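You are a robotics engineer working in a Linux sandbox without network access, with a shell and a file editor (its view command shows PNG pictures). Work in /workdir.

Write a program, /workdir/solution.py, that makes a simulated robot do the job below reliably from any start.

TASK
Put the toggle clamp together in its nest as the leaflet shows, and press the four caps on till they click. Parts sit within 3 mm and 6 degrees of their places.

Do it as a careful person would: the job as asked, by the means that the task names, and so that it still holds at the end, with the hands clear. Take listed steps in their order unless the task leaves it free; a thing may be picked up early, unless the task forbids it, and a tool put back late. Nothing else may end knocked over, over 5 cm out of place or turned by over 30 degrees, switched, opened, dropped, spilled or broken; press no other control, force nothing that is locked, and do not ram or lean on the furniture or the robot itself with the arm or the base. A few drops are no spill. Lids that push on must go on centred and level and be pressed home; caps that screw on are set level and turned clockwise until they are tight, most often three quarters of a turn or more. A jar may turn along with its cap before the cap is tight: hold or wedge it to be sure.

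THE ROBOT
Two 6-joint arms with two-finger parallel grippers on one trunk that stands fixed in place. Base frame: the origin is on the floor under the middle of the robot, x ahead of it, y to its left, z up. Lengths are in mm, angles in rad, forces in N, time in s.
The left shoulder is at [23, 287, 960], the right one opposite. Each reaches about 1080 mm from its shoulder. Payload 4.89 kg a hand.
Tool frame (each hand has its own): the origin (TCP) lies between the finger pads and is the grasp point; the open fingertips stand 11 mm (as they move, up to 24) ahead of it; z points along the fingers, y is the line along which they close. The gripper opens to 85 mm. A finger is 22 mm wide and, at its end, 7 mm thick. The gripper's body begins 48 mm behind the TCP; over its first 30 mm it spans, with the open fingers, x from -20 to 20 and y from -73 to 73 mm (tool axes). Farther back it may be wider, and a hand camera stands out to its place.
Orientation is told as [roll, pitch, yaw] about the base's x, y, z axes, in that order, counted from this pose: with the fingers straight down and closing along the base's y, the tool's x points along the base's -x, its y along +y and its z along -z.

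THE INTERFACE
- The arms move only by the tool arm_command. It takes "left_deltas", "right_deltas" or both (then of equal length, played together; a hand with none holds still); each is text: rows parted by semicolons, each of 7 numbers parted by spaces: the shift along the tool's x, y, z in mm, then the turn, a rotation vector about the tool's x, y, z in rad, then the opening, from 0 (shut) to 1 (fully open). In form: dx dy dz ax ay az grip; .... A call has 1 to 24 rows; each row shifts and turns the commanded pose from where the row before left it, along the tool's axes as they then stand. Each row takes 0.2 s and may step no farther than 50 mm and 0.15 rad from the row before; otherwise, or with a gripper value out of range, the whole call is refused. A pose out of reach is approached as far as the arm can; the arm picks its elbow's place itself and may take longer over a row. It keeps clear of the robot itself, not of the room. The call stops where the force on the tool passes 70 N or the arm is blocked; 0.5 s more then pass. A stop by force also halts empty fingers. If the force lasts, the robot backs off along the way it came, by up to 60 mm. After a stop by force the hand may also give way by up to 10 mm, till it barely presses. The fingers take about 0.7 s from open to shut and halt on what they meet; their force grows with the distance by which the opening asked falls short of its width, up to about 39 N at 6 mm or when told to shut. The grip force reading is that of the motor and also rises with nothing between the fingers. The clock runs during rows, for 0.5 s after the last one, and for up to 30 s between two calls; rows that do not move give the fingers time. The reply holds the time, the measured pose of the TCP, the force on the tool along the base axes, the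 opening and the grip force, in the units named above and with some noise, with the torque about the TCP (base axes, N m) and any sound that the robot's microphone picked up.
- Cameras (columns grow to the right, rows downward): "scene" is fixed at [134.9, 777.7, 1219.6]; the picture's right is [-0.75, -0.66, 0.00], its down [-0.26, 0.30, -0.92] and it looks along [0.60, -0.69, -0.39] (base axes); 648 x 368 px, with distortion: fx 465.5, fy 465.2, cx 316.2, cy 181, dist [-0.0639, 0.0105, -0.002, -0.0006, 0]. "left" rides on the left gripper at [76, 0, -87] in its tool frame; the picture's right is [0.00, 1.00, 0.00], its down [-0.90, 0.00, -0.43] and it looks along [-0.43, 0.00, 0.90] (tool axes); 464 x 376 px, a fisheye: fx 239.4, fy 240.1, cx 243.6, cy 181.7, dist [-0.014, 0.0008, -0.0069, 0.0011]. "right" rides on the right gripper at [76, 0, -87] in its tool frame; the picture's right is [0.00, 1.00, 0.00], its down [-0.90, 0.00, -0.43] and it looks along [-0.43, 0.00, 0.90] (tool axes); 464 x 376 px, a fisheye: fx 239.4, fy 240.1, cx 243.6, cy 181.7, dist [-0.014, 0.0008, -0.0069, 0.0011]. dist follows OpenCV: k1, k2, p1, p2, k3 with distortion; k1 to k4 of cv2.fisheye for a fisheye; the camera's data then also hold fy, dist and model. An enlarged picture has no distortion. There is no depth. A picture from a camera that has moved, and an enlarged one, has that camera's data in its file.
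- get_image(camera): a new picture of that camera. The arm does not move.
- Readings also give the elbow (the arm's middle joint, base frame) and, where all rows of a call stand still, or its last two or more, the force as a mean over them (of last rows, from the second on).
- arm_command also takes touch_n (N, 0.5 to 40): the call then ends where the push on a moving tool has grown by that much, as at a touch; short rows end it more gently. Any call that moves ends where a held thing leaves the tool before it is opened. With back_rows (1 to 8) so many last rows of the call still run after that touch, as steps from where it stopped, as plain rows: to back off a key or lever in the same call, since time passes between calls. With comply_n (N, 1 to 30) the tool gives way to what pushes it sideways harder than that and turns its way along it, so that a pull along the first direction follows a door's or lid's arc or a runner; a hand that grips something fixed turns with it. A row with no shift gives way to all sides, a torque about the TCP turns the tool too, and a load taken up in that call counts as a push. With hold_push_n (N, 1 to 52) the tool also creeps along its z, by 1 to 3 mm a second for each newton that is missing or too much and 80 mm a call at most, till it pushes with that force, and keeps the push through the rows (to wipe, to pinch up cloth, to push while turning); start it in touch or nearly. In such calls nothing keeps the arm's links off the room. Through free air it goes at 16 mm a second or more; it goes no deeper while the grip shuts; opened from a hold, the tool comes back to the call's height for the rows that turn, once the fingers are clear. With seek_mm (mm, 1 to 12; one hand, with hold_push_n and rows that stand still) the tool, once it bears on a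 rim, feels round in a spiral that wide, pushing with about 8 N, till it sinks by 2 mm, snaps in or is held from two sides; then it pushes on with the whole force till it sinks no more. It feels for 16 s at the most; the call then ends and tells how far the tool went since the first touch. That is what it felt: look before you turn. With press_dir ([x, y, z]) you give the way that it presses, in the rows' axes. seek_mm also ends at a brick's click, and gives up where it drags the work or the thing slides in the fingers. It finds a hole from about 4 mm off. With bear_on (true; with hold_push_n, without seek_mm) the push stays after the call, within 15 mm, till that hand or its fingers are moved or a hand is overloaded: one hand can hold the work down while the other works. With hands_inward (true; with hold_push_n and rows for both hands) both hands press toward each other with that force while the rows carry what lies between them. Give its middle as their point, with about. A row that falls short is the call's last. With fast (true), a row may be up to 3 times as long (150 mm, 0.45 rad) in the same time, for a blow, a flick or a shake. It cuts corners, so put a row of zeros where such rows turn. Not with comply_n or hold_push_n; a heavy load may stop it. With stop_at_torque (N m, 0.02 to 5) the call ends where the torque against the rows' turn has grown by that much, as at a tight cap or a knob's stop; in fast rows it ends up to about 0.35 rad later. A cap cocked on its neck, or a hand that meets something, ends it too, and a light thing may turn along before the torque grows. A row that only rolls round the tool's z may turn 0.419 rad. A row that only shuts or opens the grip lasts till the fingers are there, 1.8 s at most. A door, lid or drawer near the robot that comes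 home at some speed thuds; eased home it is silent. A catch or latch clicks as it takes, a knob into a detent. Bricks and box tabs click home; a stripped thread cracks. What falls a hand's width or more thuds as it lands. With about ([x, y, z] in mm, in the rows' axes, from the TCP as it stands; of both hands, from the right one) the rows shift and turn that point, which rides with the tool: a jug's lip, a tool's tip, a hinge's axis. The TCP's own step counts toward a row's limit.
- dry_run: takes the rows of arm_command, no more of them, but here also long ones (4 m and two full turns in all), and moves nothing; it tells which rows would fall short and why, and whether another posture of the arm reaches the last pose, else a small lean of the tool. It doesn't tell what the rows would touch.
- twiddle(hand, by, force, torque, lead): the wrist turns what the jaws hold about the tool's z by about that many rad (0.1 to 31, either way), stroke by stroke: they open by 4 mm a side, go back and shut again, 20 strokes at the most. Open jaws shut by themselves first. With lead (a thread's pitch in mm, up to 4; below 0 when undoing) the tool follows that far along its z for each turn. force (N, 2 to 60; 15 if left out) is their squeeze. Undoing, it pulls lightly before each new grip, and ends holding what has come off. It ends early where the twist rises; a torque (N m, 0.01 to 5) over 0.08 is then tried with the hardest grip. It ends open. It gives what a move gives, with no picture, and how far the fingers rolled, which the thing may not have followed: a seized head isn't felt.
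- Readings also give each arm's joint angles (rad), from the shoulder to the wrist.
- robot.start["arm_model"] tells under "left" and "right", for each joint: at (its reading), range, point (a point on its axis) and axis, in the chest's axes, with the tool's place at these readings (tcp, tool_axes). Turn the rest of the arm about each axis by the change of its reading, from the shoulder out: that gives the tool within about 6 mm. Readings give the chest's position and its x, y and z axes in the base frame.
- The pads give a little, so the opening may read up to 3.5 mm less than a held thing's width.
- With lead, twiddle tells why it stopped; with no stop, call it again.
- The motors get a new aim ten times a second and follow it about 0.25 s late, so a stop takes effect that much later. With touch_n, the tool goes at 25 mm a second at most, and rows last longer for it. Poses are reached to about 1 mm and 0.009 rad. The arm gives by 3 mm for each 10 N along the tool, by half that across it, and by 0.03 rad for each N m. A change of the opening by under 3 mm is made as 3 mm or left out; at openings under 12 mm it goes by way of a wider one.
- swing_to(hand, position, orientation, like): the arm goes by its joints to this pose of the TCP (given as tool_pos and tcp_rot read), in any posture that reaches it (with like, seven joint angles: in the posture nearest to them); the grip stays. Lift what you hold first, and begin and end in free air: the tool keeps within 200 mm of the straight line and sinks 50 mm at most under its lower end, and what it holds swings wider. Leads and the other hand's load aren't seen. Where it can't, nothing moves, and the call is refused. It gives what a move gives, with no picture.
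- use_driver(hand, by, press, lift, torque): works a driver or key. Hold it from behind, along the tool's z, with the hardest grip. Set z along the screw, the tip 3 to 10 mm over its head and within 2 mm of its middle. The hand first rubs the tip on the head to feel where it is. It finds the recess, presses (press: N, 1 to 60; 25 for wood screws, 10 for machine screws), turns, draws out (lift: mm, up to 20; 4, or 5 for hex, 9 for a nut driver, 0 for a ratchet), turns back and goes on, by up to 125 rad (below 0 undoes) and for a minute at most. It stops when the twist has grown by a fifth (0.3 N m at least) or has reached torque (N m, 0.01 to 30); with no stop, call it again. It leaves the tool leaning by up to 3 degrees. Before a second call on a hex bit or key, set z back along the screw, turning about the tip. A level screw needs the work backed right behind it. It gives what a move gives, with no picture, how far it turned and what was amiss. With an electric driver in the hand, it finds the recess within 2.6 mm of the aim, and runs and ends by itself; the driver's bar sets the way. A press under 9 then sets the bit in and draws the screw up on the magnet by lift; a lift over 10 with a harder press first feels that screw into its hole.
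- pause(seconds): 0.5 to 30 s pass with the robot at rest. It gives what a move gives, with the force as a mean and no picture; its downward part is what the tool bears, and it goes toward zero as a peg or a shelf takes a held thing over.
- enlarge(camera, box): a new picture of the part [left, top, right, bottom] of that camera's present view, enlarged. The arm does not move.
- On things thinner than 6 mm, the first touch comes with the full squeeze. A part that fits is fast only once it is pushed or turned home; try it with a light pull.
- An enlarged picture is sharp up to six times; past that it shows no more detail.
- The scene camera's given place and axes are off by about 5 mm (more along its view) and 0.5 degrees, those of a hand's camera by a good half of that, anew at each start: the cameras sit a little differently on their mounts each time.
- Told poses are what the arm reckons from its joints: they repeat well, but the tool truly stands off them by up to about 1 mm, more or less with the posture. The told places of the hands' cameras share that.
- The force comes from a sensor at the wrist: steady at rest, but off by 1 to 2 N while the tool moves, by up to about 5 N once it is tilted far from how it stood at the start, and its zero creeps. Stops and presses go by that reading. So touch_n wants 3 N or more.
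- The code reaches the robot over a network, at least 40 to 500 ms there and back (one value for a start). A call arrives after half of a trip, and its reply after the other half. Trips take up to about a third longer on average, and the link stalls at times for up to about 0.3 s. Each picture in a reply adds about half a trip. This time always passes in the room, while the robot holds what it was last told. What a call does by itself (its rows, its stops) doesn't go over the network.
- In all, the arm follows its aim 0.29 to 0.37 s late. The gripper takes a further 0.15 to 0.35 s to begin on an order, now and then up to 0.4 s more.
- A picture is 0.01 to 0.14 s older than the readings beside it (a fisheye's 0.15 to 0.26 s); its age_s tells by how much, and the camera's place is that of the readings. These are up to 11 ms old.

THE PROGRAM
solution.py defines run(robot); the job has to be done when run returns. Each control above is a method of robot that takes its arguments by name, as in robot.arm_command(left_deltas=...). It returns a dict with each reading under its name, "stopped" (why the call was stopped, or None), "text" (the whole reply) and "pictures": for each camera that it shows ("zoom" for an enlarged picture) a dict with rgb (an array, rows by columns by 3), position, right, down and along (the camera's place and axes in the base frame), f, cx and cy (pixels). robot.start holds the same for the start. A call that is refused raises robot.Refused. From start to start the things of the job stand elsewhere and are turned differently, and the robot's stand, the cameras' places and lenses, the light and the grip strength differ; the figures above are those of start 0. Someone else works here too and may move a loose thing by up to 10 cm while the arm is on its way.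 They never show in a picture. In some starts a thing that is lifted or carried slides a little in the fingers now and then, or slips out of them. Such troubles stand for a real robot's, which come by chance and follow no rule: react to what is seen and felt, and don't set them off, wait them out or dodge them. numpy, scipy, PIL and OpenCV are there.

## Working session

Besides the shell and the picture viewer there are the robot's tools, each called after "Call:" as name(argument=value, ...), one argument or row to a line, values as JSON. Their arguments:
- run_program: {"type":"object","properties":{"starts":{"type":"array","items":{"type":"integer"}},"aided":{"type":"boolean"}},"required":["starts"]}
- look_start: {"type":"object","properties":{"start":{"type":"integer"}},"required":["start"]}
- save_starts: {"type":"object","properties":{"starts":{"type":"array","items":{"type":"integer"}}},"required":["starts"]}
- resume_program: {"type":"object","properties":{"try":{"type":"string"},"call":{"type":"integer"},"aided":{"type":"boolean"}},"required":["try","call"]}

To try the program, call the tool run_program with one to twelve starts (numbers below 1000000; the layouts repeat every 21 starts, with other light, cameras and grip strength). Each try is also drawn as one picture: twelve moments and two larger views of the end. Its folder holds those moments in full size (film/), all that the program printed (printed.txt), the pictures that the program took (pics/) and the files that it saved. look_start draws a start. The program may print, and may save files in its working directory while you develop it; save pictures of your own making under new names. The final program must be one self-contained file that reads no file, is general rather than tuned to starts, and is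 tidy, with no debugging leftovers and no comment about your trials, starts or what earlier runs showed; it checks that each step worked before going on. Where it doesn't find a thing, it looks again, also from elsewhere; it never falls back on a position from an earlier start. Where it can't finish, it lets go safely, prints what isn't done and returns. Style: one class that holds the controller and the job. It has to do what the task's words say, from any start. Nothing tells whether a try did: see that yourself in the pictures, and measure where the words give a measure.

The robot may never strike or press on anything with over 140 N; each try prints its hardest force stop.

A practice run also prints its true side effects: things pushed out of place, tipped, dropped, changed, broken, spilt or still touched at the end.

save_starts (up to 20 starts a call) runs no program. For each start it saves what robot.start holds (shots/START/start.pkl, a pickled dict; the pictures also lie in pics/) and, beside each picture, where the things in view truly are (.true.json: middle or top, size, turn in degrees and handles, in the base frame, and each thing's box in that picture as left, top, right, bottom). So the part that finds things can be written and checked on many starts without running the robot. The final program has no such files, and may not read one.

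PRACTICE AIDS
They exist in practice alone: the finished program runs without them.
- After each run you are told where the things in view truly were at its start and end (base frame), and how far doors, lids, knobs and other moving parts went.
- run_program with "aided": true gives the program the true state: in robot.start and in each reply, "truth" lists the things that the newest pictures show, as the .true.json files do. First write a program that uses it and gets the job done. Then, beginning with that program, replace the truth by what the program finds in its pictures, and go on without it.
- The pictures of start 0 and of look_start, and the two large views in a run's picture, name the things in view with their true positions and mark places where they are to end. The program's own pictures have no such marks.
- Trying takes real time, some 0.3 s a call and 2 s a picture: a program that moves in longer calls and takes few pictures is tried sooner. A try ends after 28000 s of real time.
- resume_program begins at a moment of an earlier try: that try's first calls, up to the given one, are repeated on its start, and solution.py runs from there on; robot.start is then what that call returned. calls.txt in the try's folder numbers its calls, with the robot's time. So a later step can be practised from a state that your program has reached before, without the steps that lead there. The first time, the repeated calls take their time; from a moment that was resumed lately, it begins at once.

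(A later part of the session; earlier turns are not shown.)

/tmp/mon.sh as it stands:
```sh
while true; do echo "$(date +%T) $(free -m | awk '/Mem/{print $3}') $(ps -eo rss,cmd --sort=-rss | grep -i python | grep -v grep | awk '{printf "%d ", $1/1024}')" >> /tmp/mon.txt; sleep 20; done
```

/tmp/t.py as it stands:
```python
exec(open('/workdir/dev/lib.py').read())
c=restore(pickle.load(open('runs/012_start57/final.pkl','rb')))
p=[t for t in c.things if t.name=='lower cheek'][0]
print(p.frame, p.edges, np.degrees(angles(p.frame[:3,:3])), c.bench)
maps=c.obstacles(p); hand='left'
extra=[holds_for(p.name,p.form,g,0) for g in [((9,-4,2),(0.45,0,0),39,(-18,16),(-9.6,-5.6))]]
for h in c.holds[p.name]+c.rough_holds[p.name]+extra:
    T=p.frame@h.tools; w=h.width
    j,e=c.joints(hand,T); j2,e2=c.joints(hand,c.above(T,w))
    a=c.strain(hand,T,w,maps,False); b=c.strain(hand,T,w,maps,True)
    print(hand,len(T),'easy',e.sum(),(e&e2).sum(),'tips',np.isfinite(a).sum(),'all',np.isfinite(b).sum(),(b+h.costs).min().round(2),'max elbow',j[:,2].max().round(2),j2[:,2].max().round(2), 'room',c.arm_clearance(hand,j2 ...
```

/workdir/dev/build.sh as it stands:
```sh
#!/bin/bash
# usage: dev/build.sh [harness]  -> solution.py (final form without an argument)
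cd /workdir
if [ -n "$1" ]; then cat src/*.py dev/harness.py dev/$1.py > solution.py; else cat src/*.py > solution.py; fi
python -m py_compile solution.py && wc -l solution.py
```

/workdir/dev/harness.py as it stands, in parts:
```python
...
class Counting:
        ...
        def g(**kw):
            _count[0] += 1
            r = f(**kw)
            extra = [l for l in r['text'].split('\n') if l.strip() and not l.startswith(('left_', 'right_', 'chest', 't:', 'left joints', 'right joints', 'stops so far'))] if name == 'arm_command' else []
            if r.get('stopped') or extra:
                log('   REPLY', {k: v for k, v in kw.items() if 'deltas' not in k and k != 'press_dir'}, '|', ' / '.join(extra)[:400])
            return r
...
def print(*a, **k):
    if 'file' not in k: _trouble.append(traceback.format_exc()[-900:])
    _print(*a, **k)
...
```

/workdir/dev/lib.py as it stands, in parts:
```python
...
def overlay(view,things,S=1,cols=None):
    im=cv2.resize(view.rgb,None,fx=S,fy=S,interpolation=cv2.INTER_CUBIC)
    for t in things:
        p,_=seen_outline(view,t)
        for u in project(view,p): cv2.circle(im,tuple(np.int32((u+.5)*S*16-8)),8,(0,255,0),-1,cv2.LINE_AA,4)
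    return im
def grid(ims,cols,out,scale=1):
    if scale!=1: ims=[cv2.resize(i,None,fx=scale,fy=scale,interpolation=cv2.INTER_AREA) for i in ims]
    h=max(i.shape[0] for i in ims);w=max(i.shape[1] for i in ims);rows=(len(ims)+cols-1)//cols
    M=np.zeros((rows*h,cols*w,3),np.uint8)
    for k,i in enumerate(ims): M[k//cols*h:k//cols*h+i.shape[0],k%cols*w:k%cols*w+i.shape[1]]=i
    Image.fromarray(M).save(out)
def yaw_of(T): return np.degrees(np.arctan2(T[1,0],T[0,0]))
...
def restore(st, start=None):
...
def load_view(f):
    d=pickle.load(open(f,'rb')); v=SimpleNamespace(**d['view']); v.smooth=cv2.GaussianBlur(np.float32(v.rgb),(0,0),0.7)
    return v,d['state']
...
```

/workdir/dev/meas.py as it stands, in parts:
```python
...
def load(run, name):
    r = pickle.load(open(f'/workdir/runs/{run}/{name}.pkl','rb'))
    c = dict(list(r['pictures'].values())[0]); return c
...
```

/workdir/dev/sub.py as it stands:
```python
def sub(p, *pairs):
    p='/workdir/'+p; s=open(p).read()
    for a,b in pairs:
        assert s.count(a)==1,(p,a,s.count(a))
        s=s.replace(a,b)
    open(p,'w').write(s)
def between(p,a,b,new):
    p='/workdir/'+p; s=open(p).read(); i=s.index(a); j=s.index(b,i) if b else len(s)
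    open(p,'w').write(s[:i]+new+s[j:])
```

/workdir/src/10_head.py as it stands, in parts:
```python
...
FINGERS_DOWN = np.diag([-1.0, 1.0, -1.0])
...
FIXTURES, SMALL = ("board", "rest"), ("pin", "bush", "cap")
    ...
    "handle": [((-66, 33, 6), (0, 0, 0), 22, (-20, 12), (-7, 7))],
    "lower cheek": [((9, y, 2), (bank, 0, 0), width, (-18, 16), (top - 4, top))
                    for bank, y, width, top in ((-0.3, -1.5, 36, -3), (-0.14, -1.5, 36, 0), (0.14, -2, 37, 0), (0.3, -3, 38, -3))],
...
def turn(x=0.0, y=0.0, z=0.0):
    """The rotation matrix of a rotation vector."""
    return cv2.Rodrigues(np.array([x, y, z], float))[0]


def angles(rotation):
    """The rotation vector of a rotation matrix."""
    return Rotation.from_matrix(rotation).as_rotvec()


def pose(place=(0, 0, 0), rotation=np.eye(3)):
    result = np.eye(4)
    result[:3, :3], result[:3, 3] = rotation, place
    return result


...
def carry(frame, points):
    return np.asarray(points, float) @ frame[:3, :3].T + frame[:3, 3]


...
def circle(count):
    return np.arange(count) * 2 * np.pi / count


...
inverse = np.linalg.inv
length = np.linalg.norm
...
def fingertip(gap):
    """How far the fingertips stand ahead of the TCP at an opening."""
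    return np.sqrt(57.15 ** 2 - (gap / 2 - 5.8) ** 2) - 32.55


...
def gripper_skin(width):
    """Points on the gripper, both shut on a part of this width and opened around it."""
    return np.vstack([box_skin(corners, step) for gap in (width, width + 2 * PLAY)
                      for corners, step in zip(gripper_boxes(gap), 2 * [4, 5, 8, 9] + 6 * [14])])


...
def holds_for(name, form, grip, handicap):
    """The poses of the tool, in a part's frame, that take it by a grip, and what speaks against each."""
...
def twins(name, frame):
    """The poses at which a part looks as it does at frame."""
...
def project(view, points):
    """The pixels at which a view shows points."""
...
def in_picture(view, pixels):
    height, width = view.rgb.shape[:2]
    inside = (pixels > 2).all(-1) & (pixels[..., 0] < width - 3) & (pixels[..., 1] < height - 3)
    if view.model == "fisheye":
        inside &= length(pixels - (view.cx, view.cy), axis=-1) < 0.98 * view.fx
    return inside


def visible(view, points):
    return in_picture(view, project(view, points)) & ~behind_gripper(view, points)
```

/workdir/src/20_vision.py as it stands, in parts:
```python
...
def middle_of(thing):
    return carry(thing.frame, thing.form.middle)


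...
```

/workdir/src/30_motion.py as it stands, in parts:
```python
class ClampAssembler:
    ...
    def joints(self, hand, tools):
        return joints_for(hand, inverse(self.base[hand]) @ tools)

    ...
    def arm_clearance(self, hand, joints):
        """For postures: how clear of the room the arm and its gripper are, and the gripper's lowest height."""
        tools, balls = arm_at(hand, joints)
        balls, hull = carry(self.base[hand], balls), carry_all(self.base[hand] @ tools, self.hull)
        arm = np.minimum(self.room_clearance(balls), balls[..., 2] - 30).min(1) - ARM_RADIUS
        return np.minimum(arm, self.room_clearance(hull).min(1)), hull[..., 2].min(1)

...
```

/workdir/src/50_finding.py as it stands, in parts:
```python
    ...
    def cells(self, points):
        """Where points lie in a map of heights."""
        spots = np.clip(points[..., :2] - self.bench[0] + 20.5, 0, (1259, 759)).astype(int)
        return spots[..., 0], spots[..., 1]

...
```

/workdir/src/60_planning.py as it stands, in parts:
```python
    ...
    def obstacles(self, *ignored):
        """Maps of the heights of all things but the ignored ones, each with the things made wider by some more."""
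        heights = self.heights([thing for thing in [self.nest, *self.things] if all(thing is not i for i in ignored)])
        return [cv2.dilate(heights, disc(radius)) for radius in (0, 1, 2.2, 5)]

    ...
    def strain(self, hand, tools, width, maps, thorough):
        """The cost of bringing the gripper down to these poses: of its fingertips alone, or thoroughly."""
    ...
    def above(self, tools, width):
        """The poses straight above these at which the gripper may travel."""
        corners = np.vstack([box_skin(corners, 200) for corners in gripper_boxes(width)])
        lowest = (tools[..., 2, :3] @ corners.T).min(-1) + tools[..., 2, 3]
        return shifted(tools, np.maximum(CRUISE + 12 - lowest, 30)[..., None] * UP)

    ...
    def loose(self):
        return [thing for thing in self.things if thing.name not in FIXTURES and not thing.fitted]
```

View /tmp/m.png

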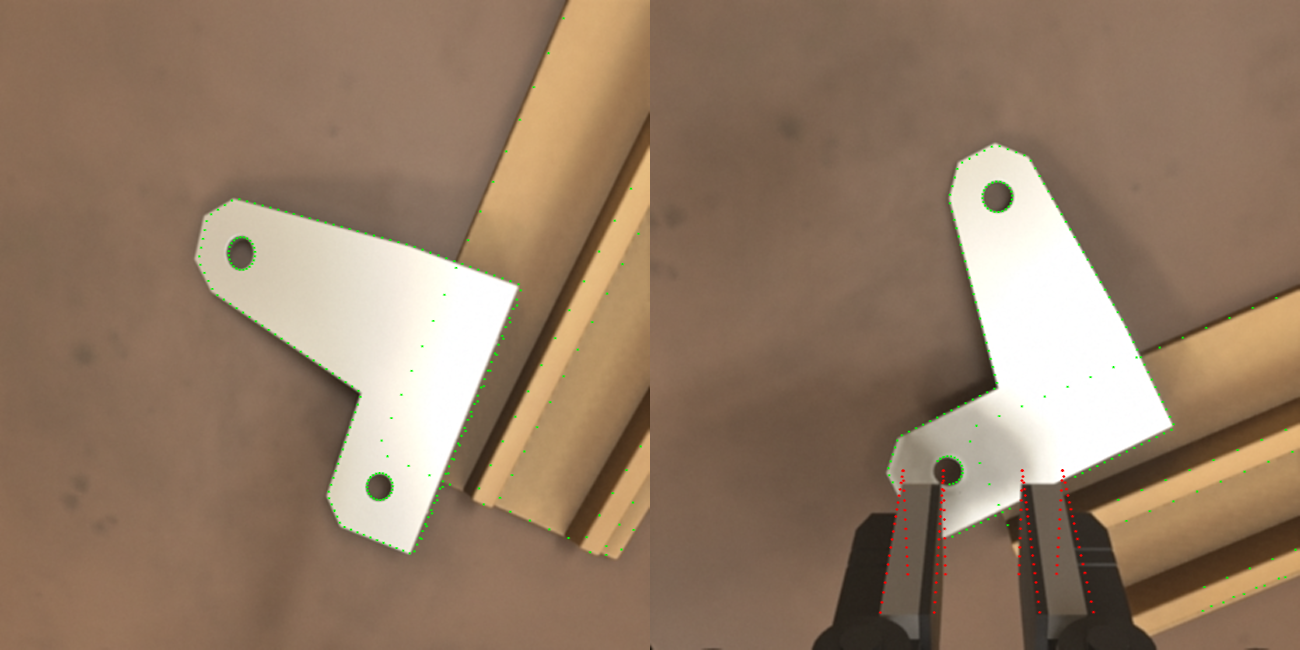

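```bash
cd /workdir; export OMP_NUM_THREADS=1 OPENBLAS_NUM_THREADS=1
cat >> /tmp/t.py <<'E'
rest=[t for t in c.things if t.name=='rest'][0]
print('rail corners in part frame', carry(inverse(p.frame)@rest.frame,[(x,y,24) for x in (-120,120) for y in (-34,16)]))
for h in c.rough_holds[p.name][2:]:
    T=p.frame@h.tools; w=h.width
    ok=np.flatnonzero(np.isfinite(c.strain(hand,T,w,maps,False)))
    for k in ok[::max(1,len(ok)//6)]:
        P=carry(T[k],gripper_skin(w)); g=P[:,2]-maps[0][c.cells(P)]
        print(h.tools[k][:3,3].round(1), np.degrees(angles(h.tools[k][:3,:3]@FINGERS_DOWN)).round(), h.costs[k].round(2), 'bad', (g<0.4).sum(), gripper_skin(w)[g.argmin()].round(), g.min().round(1))
E
python /tmp/t.py | tail -20
```

```text
left 1888 easy 1848 1462 tips 56 all 0 inf max elbow 0.51 0.4 room 198.75511776566975 lowest tip 9.8
left 884 easy 884 884 tips 18 all 0 inf max elbow 0.83 0.77 room 198.8482751897883 lowest tip 6.0
left 8 easy 8 8 tips 0 all 0 inf max elbow 1.03 0.99 room 196.93632911197835 lowest tip -0.8
rail corners in part frame [[  3.53 -78.85 -11.35]
 [  6.62 -30.05  -0.87]
 [242.92 -95.1   -6.19]
 [246.01 -46.31   4.29]]
[-5.4 -4.2 17.8] [  8. -30.  -2.] 1.26 bad 2 [ -4. -28.  22.] -2.8
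[ 5.8 -5.2 24.5] [  8. -25.  -2.] 2.38 bad 2 [  7. -28.  22.] -1.8
[10.5 -3.9 15.7] [ 8. 35.  2.] 1.18 bad 14 [-11. -28.  19.] -8.8
[14.4 -3.6 13.7] [ 8. 45.  3.] 1.13 bad 22 [-11. -28.  19.] -10.3
[ 3.5 -5.1 24.3] [-38. -12. 174.] 2.38 bad 1 [-4. 28. 22.] -0.5
[ 8.6 -4.1 17. ] [ -53.   12. -169.] 1.25 bad 7 [11. 28. 19.] -7.5
[12.8 -3.9 15.2] [ -68.   11. -163.] 1.21 bad 11 [11. 28. 19.] -8.6
[ 8.5 -8.1 18.3] [17. 30.  4.] 1.62 bad 14 [-11. -29.  19.] -9.9
[ 8.5 -7.4 16.4] [17. 35.  5.] 1.46 bad 17 [-11. -29.  19.] -11.9
[12.9 -7.9 17.9] [16. 45.  7.] 2.0 bad 18 [-11. -29.  19.] -9.7
[ 8.5 -8.1 18.3] [ -45.   25. -168.] 1.62 bad 14 [11. 29. 19.] -9.9
[ 8.5 -7.4 16.4] [ -52.   25. -165.] 1.46 bad 17 [11. 29. 19.] -11.9
[12.9 -7.9 17.9] [ -66.   24. -159.] 2.0 bad 18 [11. 29. 19.] -9.7
```

```bash
cd /workdir; export OMP_NUM_THREADS=1 OPENBLAS_NUM_THREADS=1
cat > /tmp/t.py <<'E'
exec(open('/workdir/dev/lib.py').read())
hand='left'
cs=[restore(pickle.load(open('runs/012_start57/final.pkl','rb'))),restore(load_view('runs/011_start37/v0180.pkl')[1])]
for x in (9,0,-4):
  for bank, y, width, top in ((-0.3, -1.5, 36, -3), (-0.14, -1.5, 36, 0), (0.14, -2, 37, 0), (0.3, -3, 38, -3)):
    h=holds_for('lower cheek',cs[0].shapes['lower cheek'],((x,y,2),(bank,0,0),width,(-9-x,25-x),(top-4,top)),0.4)
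    for c in cs:
        p=[t for t in c.things if t.name=='lower cheek'][0]; maps=c.obstacles(p)
        T=p.frame@h.tools; w=h.width
        b=c.strain(hand,T,w,maps,True)+h.costs; k=b.argmin()
        if np.isfinite(b).any(): print(x,bank,'n',np.isfinite(b).sum(),b[k].round(2),h.costs[k].round(2),carry(h.tools[k],(0,0,fingertip(w))).round(1),np.degrees(angles(h.tools[k][:3,:3]@FINGERS_DOWN)).round())
E
python /tmp/t.py
```

```text
9 -0.14 n 90 2.45 1.94 [11.4 -1.6  1.2] [ -8. -10.   1.]
0 -0.14 n 134 2.6 1.81 [ 6.9 -1.7  0.4] [-8. -5.  0.]
0 0.14 n 540 1.85 1.33 [-6.8 -0.5 -8.9] [   0.   13. -180.]
0 0.3 n 174 1.86 1.4 [-6.8  0.3 -8.5] [   0.   27. -178.]
-4 -0.14 n 118 2.62 1.84 [ 2.9 -1.7  0.4] [-8. -5.  0.]
-4 0.14 n 836 1.71 1.48 [-9.8 -0.4 -9.4] [ -8. -13. 179.]
-4 0.3 n 322 1.73 1.56 [-10.8   0.3  -8.5] [   0.   27. -178.]
```

```bash
cd /workdir; python - <<'E'
exec(open('dev/sub.py').read())
sub('src/10_head.py',("[((9, y, 2), (bank, 0, 0), width, (-18, 16), (top - 4, top))","[((0, y, 2), (bank, 0, 0), width, (-9, 25), (top - 4, top))"))
E
dev/build.sh full; (nohup bash /tmp/mon.sh >/dev/null 2>&1 &) ; sleep 2; cat /tmp/mon.txt
```

```text
1775 solution.py
09:02:34 395 22 
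```

Call:
run_program(
  starts=[66,78,79,73,74,75,76,80,82,83],
)

```text
start 66: the program ran to its end; ended at 1358 s after 481 calls; force stops 0; side effects: none; picture: runs/013_start66/film.png
truly, at the start (base frame, mm): pivot pin middle [850.0, -187.0, 758.0], turned -163.0 degrees; pivot pin middle [849.0, -93.0, 766.0], turned 26.0 degrees; pivot pin middle [865.0, -270.0, 766.0], turned -156.0 degrees; pivot pin middle [611.0, -387.0, 758.0], turned 79.0 degrees; lower base cheek middle [811.0, 437.0, 756.0], turned 152.0 degrees; toggle link middle [891.0, -340.0, 760.0], turned -90.0 degrees; bronze bush middle [799.0, 7.0, 754.0], turned 92.0 degrees; upper base cheek middle [763.0, 309.0, 773.0], turned -93.0 degrees; toggle link middle [891.0, -392.0, 760.0], turned -90.0 degrees; bronze bush middle [716.0, -211.0, 746.0], turned 111.0 degrees; clamp arm middle [608.0, 239.0, 746.0], turned -71.0 degrees; clamp handle middle [644.0, 40.0, 749.0], turned -44.0 degrees; clamp spindle middle [677.0, 308.0, 748.0], turned 2.0 degrees; push cap middle [807.0, -76.0, 754.0], turned 140.0 degrees; push cap middle [656.0, -316.0, 746.0], turned -82.0 degrees; push cap middle [610.0, -444.0, 746.0], turned 172.0 degrees
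truly, at the end (base frame, mm): pivot pin middle [856.0, 20.0, 779.0], turned -145.0 degrees; pivot pin middle [854.0, -30.0, 779.0], turned 101.0 degrees; lower base cheek middle [819.0, -5.0, 762.0], turned -91.0 degrees; toggle link middle [839.0, 21.0, 770.0], turned -92.0 degrees; upper base cheek middle [819.0, -5.0, 794.0], turned -90.0 degrees; toggle link middle [839.0, 21.0, 786.0], turned -91.0 degrees; bronze bush middle [854.0, -30.0, 778.0], turned 116.0 degrees; clamp arm middle [854.0, -46.0, 778.0], turned -91.0 degrees; clamp handle middle [804.0, 82.0, 778.0], turned -90.0 degrees; clamp spindle middle [677.0, 308.0, 748.0], turned 2.0 degrees; push cap middle [788.0, 20.0, 795.0], turned 167.0 degrees; push cap middle [821.0, 21.0, 795.0], turned -53.0 degrees; push cap middle [856.0, 20.0, 795.0], turned -95.0 degrees; push cap middle [1064.0, -295.0, 746.0], turned 77.0 degrees
Trouble: the cap could not be fitted.
Trouble: the cap could not be fitted.
Trouble: the cap could not be fitted.
Not done: fit the cap, fit the spindle.

start 78: the program ran to its end; ended at 1173 s after 471 calls; force stops 0; side effects: none; picture: runs/013_start78/film.png
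truly, at the start (base frame, mm): pivot pin middle [689.0, -192.0, 758.0], turned -172.0 degrees; pivot pin middle [884.0, -182.0, 745.0], turned -179.0 degrees; pivot pin middle [869.0, -45.0, 766.0], turned 83.0 degrees; pivot pin middle [821.0, -359.0, 766.0], turned -66.0 degrees; lower base cheek middle [970.0, 463.0, 745.0], turned -86.0 degrees; toggle link middle [893.0, -328.0, 760.0], turned -90.0 degrees; bronze bush middle [851.0, 49.0, 754.0], turned -115.0 degrees; upper base cheek middle [895.0, 298.0, 773.0], turned -90.0 degrees; toggle link middle [893.0, -380.0, 760.0], turned -90.0 degrees; bronze bush middle [851.0, 3.0, 754.0], turned -26.0 degrees; clamp arm middle [760.0, 271.0, 746.0], turned -102.0 degrees; clamp handle middle [683.0, -396.0, 749.0], turned 107.0 degrees; clamp spindle middle [629.0, 304.0, 748.0], turned 14.0 degrees; push cap middle [624.0, 46.0, 746.0], turned -5.0 degrees; push cap middle [690.0, -57.0, 746.0], turned -169.0 degrees; push cap middle [795.0, -442.0, 746.0], turned -9.0 degrees
truly, at the end (base frame, mm): pivot pin middle [856.0, 20.0, 779.0], turned -150.0 degrees; pivot pin middle [821.0, 21.0, 779.0], turned 12.0 degrees; pivot pin middle [854.0, -30.0, 779.0], turned -49.0 degrees; lower base cheek middle [819.0, -5.0, 762.0], turned -90.0 degrees; toggle link middle [838.0, 21.0, 770.0], turned -91.0 degrees; bronze bush middle [788.0, 20.0, 778.0], turned -80.0 degrees; upper base cheek middle [819.0, -5.0, 794.0], turned -90.0 degrees; toggle link middle [838.0, 21.0, 786.0], turned -91.0 degrees; clamp arm middle [855.0, -47.0, 778.0], turned -89.0 degrees; clamp handle middle [805.0, 82.0, 778.0], turned -90.0 degrees; clamp spindle middle [828.0, -110.0, 778.0], turned -90.0 degrees; push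 cap middle [821.0, 21.0, 795.0], turned -2.0 degrees; push cap middle [788.0, 20.0, 795.0], turned -153.0 degrees; push cap middle [854.0, -30.0, 795.0], turned 83.0 degrees; push cap middle [856.0, 20.0, 795.0], turned 48.0 degrees
The clamp is assembled and its four caps have clicked.

start 79: the program ran to its end; ended at 1158 s after 500 calls; force stops 0; side effects: none; picture: runs/013_start79/film.png
truly, at the start (base frame, mm): pivot pin middle [970.0, -474.0, 758.0], turned -38.0 degrees; pivot pin middle [656.0, -104.0, 758.0], turned -10.0 degrees; pivot pin middle [665.0, -309.0, 758.0], turned 161.0 degrees; pivot pin middle [677.0, -374.0, 758.0], turned -32.0 degrees; lower base cheek middle [919.0, 363.0, 758.0], turned 80.0 degrees; toggle link middle [895.0, -383.0, 760.0], turned -92.0 degrees; bronze bush middle [745.0, -466.0, 747.0], turned 122.0 degrees; upper base cheek middle [890.0, 218.0, 773.0], turned -94.0 degrees; toggle link middle [894.0, -435.0, 760.0], turned -92.0 degrees; bronze bush middle [805.0, -478.0, 747.0], turned 0.0 degrees; clamp arm middle [686.0, 408.0, 746.0], turned 112.0 degrees; clamp handle middle [687.0, 13.0, 749.0], turned -104.0 degrees; clamp spindle middle [632.0, 167.0, 748.0], turned -26.0 degrees; push cap middle [821.0, 49.0, 754.0], turned 39.0 degrees; push cap middle [630.0, -483.0, 746.0], turned 151.0 degrees; push cap middle [808.0, -150.0, 754.0], turned -15.0 degrees
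truly, at the end (base frame, mm): pivot pin middle [854.0, -80.0, 779.0], turned 10.0 degrees; pivot pin middle [788.0, -30.0, 779.0], turned -11.0 degrees; pivot pin middle [821.0, -29.0, 779.0], turned 169.0 degrees; pivot pin middle [857.0, -30.0, 779.0], turned -12.0 degrees; lower base cheek middle [819.0, -55.0, 762.0], turned -90.0 degrees; toggle link middle [839.0, -30.0, 770.0], turned -92.0 degrees; bronze bush middle [789.0, -30.0, 778.0], turned 35.0 degrees; upper base cheek middle [819.0, -55.0, 794.0], turned -90.0 degrees; toggle link middle [839.0, -30.0, 786.0], turned -91.0 degrees; bronze bush middle [854.0, -80.0, 778.0], turned 6.0 degrees; clamp arm middle [854.0, -97.0, 778.0], turned -91.0 degrees; clamp handle middle [805.0, 31.0, 778.0], turned -90.0 degrees; clamp spindle middle [825.0, -160.0, 778.0], turned -90.0 degrees; push cap middle [821.0, -29.0, 795.0], turned -7.0 degrees; push cap middle [854.0, -80.0, 795.0], turned -178.0 degrees; push cap middle [857.0, -30.0, 795.0], turned -8.0 degrees
The clamp is assembled and its four caps have clicked.

start 73: the program ran to its end; ended at 983 s after 434 calls; force stops 0; side effects: none; picture: runs/013_start73/film.png
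truly, at the start (base frame, mm): pivot pin middle [1033.0, -476.0, 758.0], turned 110.0 degrees; pivot pin middle [667.0, -292.0, 758.0], turned -151.0 degrees; pivot pin middle [701.0, -141.0, 758.0], turned 0.0 degrees; pivot pin middle [716.0, -356.0, 758.0], turned -176.0 degrees; lower base cheek middle [753.0, 211.0, 742.0], turned 85.0 degrees; toggle link middle [916.0, -372.0, 760.0], turned -91.0 degrees; bronze bush middle [790.0, 49.0, 754.0], turned 80.0 degrees; upper base cheek middle [884.0, 198.0, 773.0], turned -94.0 degrees; toggle link middle [915.0, -424.0, 760.0], turned -91.0 degrees; bronze bush middle [833.0, -61.0, 754.0], turned 127.0 degrees; clamp arm middle [621.0, 283.0, 746.0], turned -97.0 degrees; clamp handle middle [784.0, -542.0, 749.0], turned -169.0 degrees; clamp spindle middle [675.0, 251.0, 748.0], turned -1.0 degrees; push cap middle [917.0, -55.0, 746.0], turned -45.0 degrees; push cap middle [620.0, -331.0, 746.0], turned 69.0 degrees; push cap middle [692.0, -176.0, 746.0], turned 0.0 degrees
truly, at the end (base frame, mm): pivot pin middle [821.0, -29.0, 779.0], turned -127.0 degrees; pivot pin middle [788.0, -30.0, 779.0], turned 6.0 degrees; pivot pin middle [856.0, -30.0, 779.0], turned -162.0 degrees; lower base cheek middle [819.0, -55.0, 762.0], turned -90.0 degrees; toggle link middle [839.0, -30.0, 770.0], turned -91.0 degrees; bronze bush middle [854.0, -80.0, 778.0], turned 72.0 degrees; upper base cheek middle [819.0, -55.0, 794.0], turned -90.0 degrees; toggle link middle [839.0, -30.0, 786.0], turned -91.0 degrees; clamp arm middle [854.0, -97.0, 778.0], turned -90.0 degrees; clamp handle middle [806.0, 31.0, 778.0], turned -91.0 degrees; clamp spindle middle [826.0, -161.0, 778.0], turned -90.0 degrees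; push cap middle [788.0, -30.0, 795.0], turned -50.0 degrees; push cap middle [854.0, -80.0, 795.0], turned 87.0 degrees; push cap middle [821.0, -29.0, 795.0], turned 10.0 degrees; push cap middle [856.0, -30.0, 795.0], turned -47.0 degrees
The clamp is assembled and its four caps have clicked.

start 74: the program ran to its end; ended at 1068 s after 426 calls; force stops 0; side effects: none; picture: runs/013_start74/film.png
truly, at the start (base frame, mm): pivot pin middle [749.0, -108.0, 766.0], turned -56.0 degrees; pivot pin middle [765.0, -229.0, 758.0], turned 124.0 degrees; pivot pin middle [709.0, -124.0, 758.0], turned -162.0 degrees; pivot pin middle [862.0, -15.0, 766.0], turned -170.0 degrees; lower base cheek middle [711.0, 504.0, 742.0], turned -9.0 degrees; toggle link middle [959.0, -375.0, 760.0], turned -103.0 degrees; bronze bush middle [636.0, -183.0, 746.0], turned -170.0 degrees; upper base cheek middle [855.0, 317.0, 773.0], turned -91.0 degrees; toggle link middle [947.0, -425.0, 760.0], turned -103.0 degrees; bronze bush middle [936.0, -19.0, 746.0], turned -62.0 degrees; clamp arm middle [648.0, 150.0, 746.0], turned 134.0 degrees; clamp handle middle [648.0, -27.0, 749.0], turned -44.0 degrees; clamp spindle middle [642.0, 324.0, 748.0], turned -25.0 degrees; push cap middle [646.0, -403.0, 746.0], turned 131.0 degrees; push cap middle [609.0, -133.0, 746.0], turned 144.0 degrees; push cap middle [824.0, -59.0, 754.0], turned 70.0 degrees
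truly, at the end (base frame, mm): pivot pin middle [821.0, 21.0, 779.0], turned -58.0 degrees; pivot pin middle [854.0, -30.0, 779.0], turned 126.0 degrees; pivot pin middle [856.0, 20.0, 779.0], turned -148.0 degrees; pivot pin middle [788.0, 20.0, 779.0], turned 161.0 degrees; lower base cheek middle [819.0, -5.0, 762.0], turned -90.0 degrees; toggle link middle [838.0, 20.0, 770.0], turned -91.0 degrees; bronze bush middle [854.0, -30.0, 778.0], turned -160.0 degrees; upper base cheek middle [819.0, -5.0, 794.0], turned -90.0 degrees; toggle link middle [839.0, 20.0, 786.0], turned -91.0 degrees; clamp arm middle [854.0, -47.0, 778.0], turned -91.0 degrees; clamp handle middle [805.0, 81.0, 778.0], turned -90.0 degrees; clamp spindle middle [825.0, -111.0, 778.0], turned -89.0 degrees; push cap middle [854.0, -30.0, 795.0], turned 167.0 degrees; push cap middle [821.0, 21.0, 795.0], turned 148.0 degrees; push cap middle [788.0, 20.0, 795.0], turned 101.0 degrees; push cap middle [856.0, 20.0, 795.0], turned 1.0 degrees
The clamp is assembled and its four caps have clicked.

start 75: the program ran to its end; ended at 1177 s after 491 calls; force stops 0; side effects: none; picture: runs/013_start75/film.png
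truly, at the start (base frame, mm): pivot pin middle [899.0, -267.0, 758.0], turned -130.0 degrees; pivot pin middle [996.0, -173.0, 758.0], turned 137.0 degrees; pivot pin middle [761.0, -368.0, 758.0], turned -117.0 degrees; pivot pin middle [865.0, -204.0, 766.0], turned -112.0 degrees; lower base cheek middle [779.0, 60.0, 742.0], turned -155.0 degrees; toggle link middle [943.0, -428.0, 760.0], turned -90.0 degrees; bronze bush middle [900.0, 3.0, 754.0], turned 158.0 degrees; upper base cheek middle [925.0, 162.0, 773.0], turned -85.0 degrees; toggle link middle [943.0, -480.0, 760.0], turned -90.0 degrees; bronze bush middle [675.0, -442.0, 746.0], turned 56.0 degrees; clamp arm middle [660.0, 127.0, 746.0], turned 114.0 degrees; clamp handle middle [684.0, -290.0, 749.0], turned -97.0 degrees; clamp spindle middle [797.0, 250.0, 748.0], turned 1.0 degrees; push cap middle [881.0, -111.0, 754.0], turned 96.0 degrees; push cap middle [1008.0, -224.0, 746.0], turned -157.0 degrees; push cap middle [815.0, -486.0, 754.0], turned 121.0 degrees
truly, at the end (base frame, mm): pivot pin middle [906.0, -80.0, 779.0], turned -124.0 degrees; pivot pin middle [904.0, -130.0, 779.0], turned -101.0 degrees; pivot pin middle [838.0, -80.0, 779.0], turned -105.0 degrees; lower base cheek middle [869.0, -104.0, 762.0], turned -90.0 degrees; toggle link middle [889.0, -79.0, 770.0], turned -91.0 degrees; upper base cheek middle [869.0, -105.0, 794.0], turned -90.0 degrees; toggle link middle [889.0, -79.0, 786.0], turned -90.0 degrees; bronze bush middle [905.0, -130.0, 778.0], turned 80.0 degrees; clamp arm middle [904.0, -146.0, 778.0], turned -91.0 degrees; clamp handle middle [855.0, -18.0, 778.0], turned -90.0 degrees; clamp spindle middle [875.0, -210.0, 778.0], turned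 -90.0 degrees; push cap middle [871.0, -79.0, 795.0], turned 127.0 degrees; push cap middle [906.0, -80.0, 795.0], turned -146.0 degrees; push cap middle [904.0, -130.0, 795.0], turned 143.0 degrees; push cap middle [838.0, -80.0, 795.0], turned 121.0 degrees
The clamp is assembled and its four caps have clicked.

start 76: the program ran to its end; ended at 1112 s after 439 calls; force stops 0; side effects: none; picture: runs/013_start76/film.png
truly, at the start (base frame, mm): pivot pin middle [801.0, -522.0, 758.0], turned 56.0 degrees; pivot pin middle [718.0, -512.0, 758.0], turned -82.0 degrees; pivot pin middle [675.0, -218.0, 758.0], turned -113.0 degrees; pivot pin middle [774.0, -245.0, 758.0], turned 72.0 degrees; lower base cheek middle [710.0, 61.0, 742.0], turned -102.0 degrees; toggle link middle [946.0, -405.0, 760.0], turned -88.0 degrees; bronze bush middle [926.0, 27.0, 754.0], turned -110.0 degrees; upper base cheek middle [933.0, 252.0, 773.0], turned -89.0 degrees; toggle link middle [947.0, -457.0, 760.0], turned -88.0 degrees; bronze bush middle [711.0, -96.0, 746.0], turned 107.0 degrees; clamp arm middle [764.0, 405.0, 746.0], turned 154.0 degrees; clamp handle middle [700.0, -355.0, 749.0], turned -78.0 degrees; clamp spindle middle [798.0, 237.0, 748.0], turned -16.0 degrees; push cap middle [971.0, -304.0, 754.0], turned -97.0 degrees; push cap middle [858.0, -297.0, 754.0], turned -169.0 degrees; push cap middle [894.0, -217.0, 746.0], turned -33.0 degrees
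truly, at the end (base frame, mm): pivot pin middle [906.0, -30.0, 779.0], turned 145.0 degrees; pivot pin middle [904.0, -80.0, 779.0], turned -18.0 degrees; pivot pin middle [871.0, -29.0, 779.0], turned -102.0 degrees; pivot pin middle [838.0, -30.0, 779.0], turned 85.0 degrees; lower base cheek middle [869.0, -55.0, 762.0], turned -90.0 degrees; toggle link middle [889.0, -29.0, 770.0], turned -91.0 degrees; upper base cheek middle [869.0, -55.0, 794.0], turned -90.0 degrees; toggle link middle [889.0, -29.0, 786.0], turned -91.0 degrees; bronze bush middle [838.0, -30.0, 778.0], turned 103.0 degrees; clamp arm middle [905.0, -97.0, 778.0], turned -90.0 degrees; clamp handle middle [854.0, 32.0, 778.0], turned -90.0 degrees; clamp spindle middle [875.0, -161.0, 778.0], turned -89.0 degrees; push cap middle [904.0, -80.0, 795.0], turned -85.0 degrees; push cap middle [906.0, -30.0, 795.0], turned -144.0 degrees; push cap middle [871.0, -29.0, 795.0], turned -25.0 degrees; push cap middle [838.0, -30.0, 795.0], turned 111.0 degrees
The clamp is assembled and its four caps have clicked.

start 80: the program ran to its end; ended at 986 s after 458 calls; force stops 0; side effects: none; picture: runs/013_start80/film.png
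truly, at the start (base frame, mm): pivot pin middle [509.0, -554.0, 758.0], turned -31.0 degrees; pivot pin middle [737.0, -688.0, 758.0], turned 24.0 degrees; pivot pin middle [719.0, -645.0, 758.0], turned -22.0 degrees; pivot pin middle [641.0, -565.0, 766.0], turned -138.0 degrees; lower base cheek middle [801.0, -521.0, 751.0], turned -18.0 degrees; toggle link middle [499.0, -833.0, 760.0], turned -141.0 degrees; bronze bush middle [669.0, -588.0, 754.0], turned 167.0 degrees; upper base cheek middle [957.0, -363.0, 773.0], turned -131.0 degrees; toggle link middle [459.0, -866.0, 760.0], turned -141.0 degrees; bronze bush middle [596.0, -614.0, 754.0], turned 116.0 degrees; clamp arm middle [916.0, -236.0, 746.0], turned -128.0 degrees; clamp handle middle [341.0, -603.0, 749.0], turned -126.0 degrees; clamp spindle middle [792.0, -207.0, 748.0], turned -35.0 degrees; push cap middle [759.0, -659.0, 746.0], turned 13.0 degrees; push cap middle [468.0, -510.0, 746.0], turned 174.0 degrees; push cap middle [534.0, -458.0, 746.0], turned 180.0 degrees
truly, at the end (base frame, mm): pivot pin middle [726.0, -555.0, 779.0], turned -36.0 degrees; pivot pin middle [689.0, -590.0, 779.0], turned 66.0 degrees; pivot pin middle [702.0, -530.0, 779.0], turned -14.0 degrees; pivot pin middle [678.0, -507.0, 779.0], turned -63.0 degrees; lower base cheek middle [682.0, -547.0, 763.0], turned -135.0 degrees; toggle link middle [714.0, -543.0, 770.0], turned -137.0 degrees; bronze bush middle [689.0, -590.0, 778.0], turned 106.0 degrees; upper base cheek middle [682.0, -547.0, 794.0], turned -135.0 degrees; toggle link middle [714.0, -543.0, 786.0], turned -137.0 degrees; bronze bush middle [678.0, -507.0, 778.0], turned 150.0 degrees; clamp arm middle [678.0, -602.0, 778.0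], turned -135.0 degrees; clamp handle middle [734.0, -476.0, 778.0], turned -136.0 degrees; clamp spindle middle [612.0, -627.0, 778.0], turned -134.0 degrees; push cap middle [702.0, -530.0, 795.0], turned 19.0 degrees; push cap middle [726.0, -555.0, 795.0], turned -180.0 degrees; push cap middle [678.0, -507.0, 795.0], turned 165.0 degrees
The clamp is assembled and its four caps have clicked.

start 82: the program ran to its end; ended at 972 s after 435 calls; force stops 0; side effects: none; picture: runs/013_start82/film.png
truly, at the start (base frame, mm): pivot pin middle [706.0, -185.0, 758.0], turned 116.0 degrees; pivot pin middle [705.0, -134.0, 758.0], turned -18.0 degrees; pivot pin middle [734.0, -281.0, 758.0], turned -95.0 degrees; pivot pin middle [669.0, -121.0, 758.0], turned -13.0 degrees; lower base cheek middle [752.0, 351.0, 742.0], turned 1.0 degrees; toggle link middle [924.0, -328.0, 760.0], turned -97.0 degrees; bronze bush middle [1030.0, -441.0, 746.0], turned -44.0 degrees; upper base cheek middle [873.0, 316.0, 773.0], turned -103.0 degrees; toggle link middle [918.0, -380.0, 760.0], turned -97.0 degrees; bronze bush middle [917.0, -143.0, 746.0], turned -14.0 degrees; clamp arm middle [652.0, 62.0, 746.0], turned -145.0 degrees; clamp handle middle [620.0, -332.0, 749.0], turned -61.0 degrees; clamp spindle middle [677.0, 231.0, 748.0], turned -4.0 degrees; push cap middle [869.0, -468.0, 746.0], turned 53.0 degrees; push cap middle [826.0, -9.0, 754.0], turned 88.0 degrees; push cap middle [937.0, -87.0, 746.0], turned -108.0 degrees
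truly, at the end (base frame, mm): pivot pin middle [856.0, 20.0, 779.0], turned 115.0 degrees; pivot pin middle [788.0, 20.0, 779.0], turned -12.0 degrees; pivot pin middle [854.0, -30.0, 779.0], turned -77.0 degrees; pivot pin middle [821.0, 21.0, 779.0], turned -10.0 degrees; lower base cheek middle [819.0, -5.0, 762.0], turned -90.0 degrees; toggle link middle [839.0, 21.0, 770.0], turned -92.0 degrees; bronze bush middle [855.0, -30.0, 778.0], turned 0.0 degrees; upper base cheek middle [819.0, -5.0, 794.0], turned -90.0 degrees; toggle link middle [839.0, 20.0, 786.0], turned -91.0 degrees; bronze bush middle [789.0, 20.0, 778.0], turned 6.0 degrees; clamp arm middle [855.0, -47.0, 778.0], turned -90.0 degrees; clamp handle middle [806.0, 82.0, 778.0], turned -91.0 degrees; clamp spindle middle [826.0, -110.0, 778.0], turned -91.0 degrees; push cap middle [854.0, -30.0, 795.0], turned 118.0 degrees; push cap middle [788.0, 20.0, 795.0], turned 125.0 degrees; push cap middle [821.0, 21.0, 795.0], turned -93.0 degrees
The clamp is assembled and its four caps have clicked.

start 83: the program ran to its end; ended at 720 s after 248 calls; force stops 0; side effects: none; picture: runs/013_start83/film.png
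truly, at the start (base frame, mm): pivot pin middle [788.0, -418.0, 766.0], turned -56.0 degrees; pivot pin middle [893.0, -325.0, 766.0], turned -34.0 degrees; pivot pin middle [890.0, -250.0, 758.0], turned 178.0 degrees; pivot pin middle [830.0, -246.0, 758.0], turned -111.0 degrees; lower base cheek middle [909.0, 376.0, 758.0], turned -100.0 degrees; toggle link middle [902.0, -418.0, 760.0], turned -91.0 degrees; bronze bush middle [839.0, -419.0, 754.0], turned 165.0 degrees; upper base cheek middle [888.0, 257.0, 773.0], turned -100.0 degrees; toggle link middle [900.0, -470.0, 760.0], turned -91.0 degrees; clamp arm middle [680.0, 84.0, 746.0], turned 48.0 degrees; clamp handle middle [705.0, -298.0, 749.0], turned 98.0 degrees; clamp spindle middle [774.0, 226.0, 748.0], turned 10.0 degrees; push cap middle [612.0, -301.0, 746.0], turned 174.0 degrees; push cap middle [903.0, -193.0, 748.0], turned 74.0 degrees; push cap middle [647.0, -51.0, 746.0], turned 79.0 degrees; push cap middle [793.0, -493.0, 754.0], turned -54.0 degrees
truly, at the end (base frame, mm): pivot pin middle [854.0, -80.0, 779.0], turned -34.0 degrees; pivot pin middle [856.0, -30.0, 779.0], turned -33.0 degrees; pivot pin middle [821.0, -29.0, 779.0], turned -171.0 degrees; pivot pin middle [788.0, -30.0, 779.0], turned -82.0 degrees; lower base cheek middle [820.0, -55.0, 763.0], turned -90.0 degrees; toggle link middle [839.0, -30.0, 770.0], turned -92.0 degrees; bronze bush middle [788.0, -30.0, 778.0], turned -172.0 degrees; upper base cheek middle [888.0, 257.0, 773.0], turned -100.0 degrees; toggle link middle [901.0, -469.0, 760.0], turned -91.0 degrees; bronze bush middle [1092.0, -292.0, 746.0], turned -165.0 degrees; clamp arm middle [680.0, 84.0, 746.0], turned 48.0 degrees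; clamp handle middle [705.0, -298.0, 749.0], turned 98.0 degrees; clamp spindle middle [774.0, 226.0, 748.0], turned 10.0 degrees; push cap middle [612.0, -301.0, 746.0], turned 174.0 degrees; push cap middle [903.0, -193.0, 748.0], turned 74.0 degrees; push cap middle [647.0, -51.0, 746.0], turned 79.0 degrees
Trouble: the bush could not be fitted.
Trouble: the bush could not be fitted.
Trouble: the bush could not be fitted.
Not done: fit the bush, fit the handle, fit the arm, fit the link, fit the upper cheek, fit the cap, fit the cap, fit the cap, fit the cap, fit the spindle.
```

```bash
cd /workdir; export OMP_NUM_THREADS=1 OPENBLAS_NUM_THREADS=1; sort -k2 -n /tmp/mon.txt | tail -1; for s in 66 78 79 73 74 75 76 80 82 83; do echo "== $s $(tail -1 runs/013_start$s/log.txt)"; W=160 dev/lg 013_start$s | grep -E "FAILED|UNCLEAR|NOT SEATED|NO CLICK|LOST|LOOK FOR|STOCK|passed|blocked|left the" | head -16; done
cat > /tmp/t.py <<'E'
exec(open('/workdir/dev/lib.py').read())
for r,n in (('013_start66','cap'),('013_start83','bush')):
    c=restore(pickle.load(open(f'runs/{r}/final.pkl','rb')))
    p=[t for t in c.loose() if t.name==n][0]
    print(p.frame[:3,3], p.frame[2,2], c.leaflet.frame[:3,3], yaw_of(c.leaflet.frame), 'in leaflet', carry(inverse(c.leaflet.frame),middle_of(p)))
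    maps=c.obstacles(p); hand='right'
    h=c.holds[n][0]
    T=(twins(n,p.frame)[:,None]@h.tools[::3]).reshape(-1,4,4); w=h.width
    T=T[np.isfinite(c.strain(hand,T,w,maps,False))]
    j,e=c.joints(hand,T); j2,e2=c.joints(hand,c.above(T,w))
    r1,r2=c.arm_clearance(hand,j)[0],c.arm_clearance(hand,j2)[0]
    print(len(T), 'room low',r1.max(),'room high',r2.max(),'both',np.minimum(r1,r2).max(), np.isfinite(c.strain(hand,T,w,maps,True)).sum(), 'tilts',np.degrees(np.arccos(-T[:,2,2])).min())
E
python /tmp/t.py
```

```text
09:19:59 2980 311 309 309 308 307 306 306 305 302 290 22 15 15 15 15 15 15 14 14 14 14 4 4 4 4 4 4 4 4 4 4 3 3 3 3 3 3 3 3 3 3 
== 66 [481 256] END
278 STOCK - [] + [('bush', -309, -11, 4)]
300 NOT SEATED arm [-0.5 -1.9 -0.4] [0.3 -0.1 -1.1] 0.97
345 STOCK - [('bush', -309, -11, 4)] + []
453 STOCK - [] + [('link', 264, 288, -6)]
476 STOCK - [('link', 264, 288, -6)] + []
480 STOCK - [] + [('link', 264, 288, -6)]
== 78 [471 179] END
402 PINPOINT FAILED [0. 0. 0.1] [-0. -0. 0.] 0.53 z -7.8
402 REACH FAILED [0.3 0.2 9.4]
403 PICK FAILED 22.3
405 STOCK - [('cap', 193, 56, -1)] + []
407 STOCK - [] + [('cap', 195, -25, -2)]
== 79 [500 172] END
211 STOCK - [] + [('cap', 369, 108, 8)]
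213 STOCK - [('cap', 369, 108, 8)] + []
316 NOT SEATED arm [-0.2 -2.1 0.1] [0.1 0. -2.9] 0.94
475 REPLY {} | stopped in row 7 (right hand): the held thing left the tool; the commanded pose is now the measured one
475 LOST spindle [-188. -161. 73.] 0.0
475 PICK FAILED 0.0
478 STOCK - [] + [('spindle', -201, -148, 1)]
== 73 [434 147] END
== 74 [426 155] END
59 LOOK FOR {'lower cheek': 1, 'upper cheek': -1}
63 STOCK - [('lower cheek', -298, 66, 10)] + [('upper cheek', -297, 66, 25)]
== 75 [491 212] END
60 LOOK FOR {'lower cheek': 1, 'upper cheek': -1}
64 STOCK - [('lower cheek', -241, 86, 9)] + [('upper cheek', -241, 86, 25)]
169 STOCK - [] + [('bush', -184, 61, 2)]
188 STOCK - [] + [('bush', 364, 92, 16)]
263 STOCK - [('bush', -184, 61, 2)] + [('bush', -189, 97, 22)]
266 STOCK - [('upper cheek', -241, 86, 25), ('bush', -189, 97, 22)] + [('lower cheek', -241, 85, 12)]
268 STOCK - [('lower cheek', -241, 85, 12)] + [('upper cheek', -241, 86, 25)]
271 STOCK - [('bush', 363, 93, 16)] + []
293 STOCK - [] + [('bush', 238, -33, 6)]
306 INSERT FAILED [-2.2 1.4 12.8] [0.3, 0.3, 1.3]
== 76 [439 156] END
304 STOCK - [] + [('spindle', -186, 216, 1)]
== 80 [458 148] END
161 INSERT FAILED [-0.9 -1.7 5.2] [-3.0, -1.5, 9.4]
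168 INSERT FAILED [-2.3 2. 4.9] [0.4, 2.5, 6.9]
177 STOCK - [('pin', 84, 171, 8)] + [('pin', 85, 165, 10)]
== 82 [435 158] END
422 INSERT FAILED [0.3 -2.6 12.3] [0.0, 0.7, -0.7]
== 83 [248 208] END
[313.83 277.36  -8.  ] 0.999999938700445 [ 62.01 213.43  -7.67] -2.02298831687002 in leaflet [249.4   42.45 -59.49]
497 room low 2.1214920264638124 room high 21.300926647976148 both 2.1214920264638124 0 tilts 30.005950421697094
[262.08 302.97  -8.17] 0.9999999836631261 [ 13.44 220.07  -8.29] 1.8802671387229388 in leaflet [251.24  41.98 -62.03]
516 room low 2.4520779645162936 room high 24.805993548926352 both 2.4520779645162936 0 tilts 37.507716757703115
```

```bash
cd /workdir; export OMP_NUM_THREADS=1 OPENBLAS_NUM_THREADS=1
cat > /tmp/t.py <<'E'
exec(open('/workdir/dev/lib.py').read())
ims=[]
for r,n,pt in [('013_start66',453,(264,288,-6)),('013_start66',480,(264,288,-6)),('013_start83',248,(262,303,-2)),('013_start83',50,(262,303,-2)),('013_start76',304,(-186,216,1)),('013_start75',169,(-184,61,2)),('013_start75',188,(364,92,16)),('013_start75',293,(238,-33,6))]:
    fs=[f for f in sorted(glob.glob(f'runs/{r}/v*.pkl')) if int(f[-8:-4])<=n][::-1]
    for f in fs:
        v,st=load_view(f)
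        if visible(v,np.array([pt],float)).all(): break
    c=restore(st); im=overlay(v,[c.leaflet]+[t for t in c.things if t.name in FIXTURES])
    u=project(v,np.array(pt,float)); cv2.circle(im,tuple(np.int32(u)),14,(255,0,0),1); ims.append(im)
grid(ims,4,'/tmp/m.png',0.8)
E
python /tmp/t.py
```

```text
(no output)
```

View /tmp/m.png

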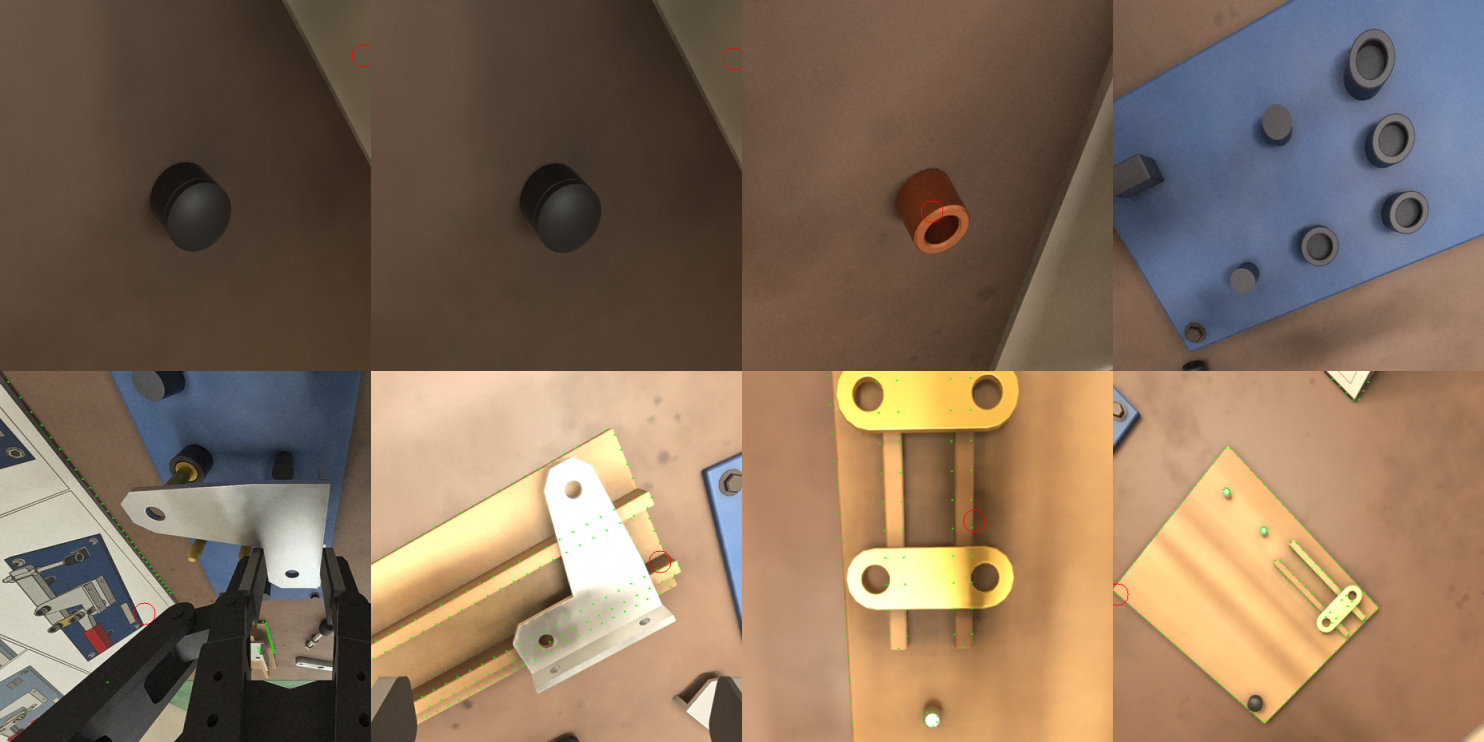

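```bash
cd /workdir; export OMP_NUM_THREADS=1 OPENBLAS_NUM_THREADS=1
cat > /tmp/t.py <<'E'
exec(open('/workdir/dev/lib.py').read())
cand=[]
for r in glob.glob('runs/013_start66')+glob.glob('runs/013_start83')+glob.glob('runs/012_start45')+glob.glob('runs/013_start80'):
    for f in sorted(glob.glob(f'{r}/v*.pkl'))[20:]:
        d=pickle.load(open(f,'rb')); L=d['state']['leaflet']
        if L is None: continue
        v=SimpleNamespace(**d['view']); eye=carry(inverse(L),v.camera[:3,3])
        G=pose(L[:3,3],turn(z=np.radians(yaw_of(L))))
        P=carry(G,[(s*210,y,0) for s in (-1,1) for y in range(0,200,10)])
        if abs(eye[0])>230: cand.append((in_picture(v,project(v,P)).sum()*min(1,(abs(eye[0])-210)/100),f,eye.round()))
cand.sort(key=lambda t:-t[0]); ims=[]; seen=[]
for n,f,eye in cand:
    if any(length(eye-e)<60 for e in seen): continue
    seen.append(eye); v,st=load_view(f); L=st['leaflet']; G=pose(L[:3,3],turn(z=np.radians(yaw_of(L)))); im=v.rgb.copy(); print(f,n,eye)
    for u in project(v,carry(L,[(s*210,y,0) for s in (-1,1) for y in range(0,298,10)])): cv2.circle(im,tuple(np.int32(u)),1,(0,255,0),-1)
    for u in project(v,carry(G,[(s*210,y,0) for s in (-1,1) for y in range(0,301,20)])): cv2.circle(im,tuple(np.int32(u)),2,(255,0,0),-1)
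    ims.append(im)
    if len(ims)==6: break
grid(ims,3,'/tmp/m.png',1)
E
python /tmp/t.py
```

```text
runs/012_start45/v0336.pkl 16 [-376.  174.  340.]
runs/013_start83/v0247.pkl 12 [320.  75. 103.]
runs/012_start45/v0461.pkl 10.20463738726345 [303. 221. 305.]
runs/013_start83/v0142.pkl 6 [-528.   72.  160.]
runs/013_start83/v0201.pkl 6 [-400.  299.  261.]
runs/012_start45/v0313.pkl 5.973362968386973 [-260.  274.  262.]
```

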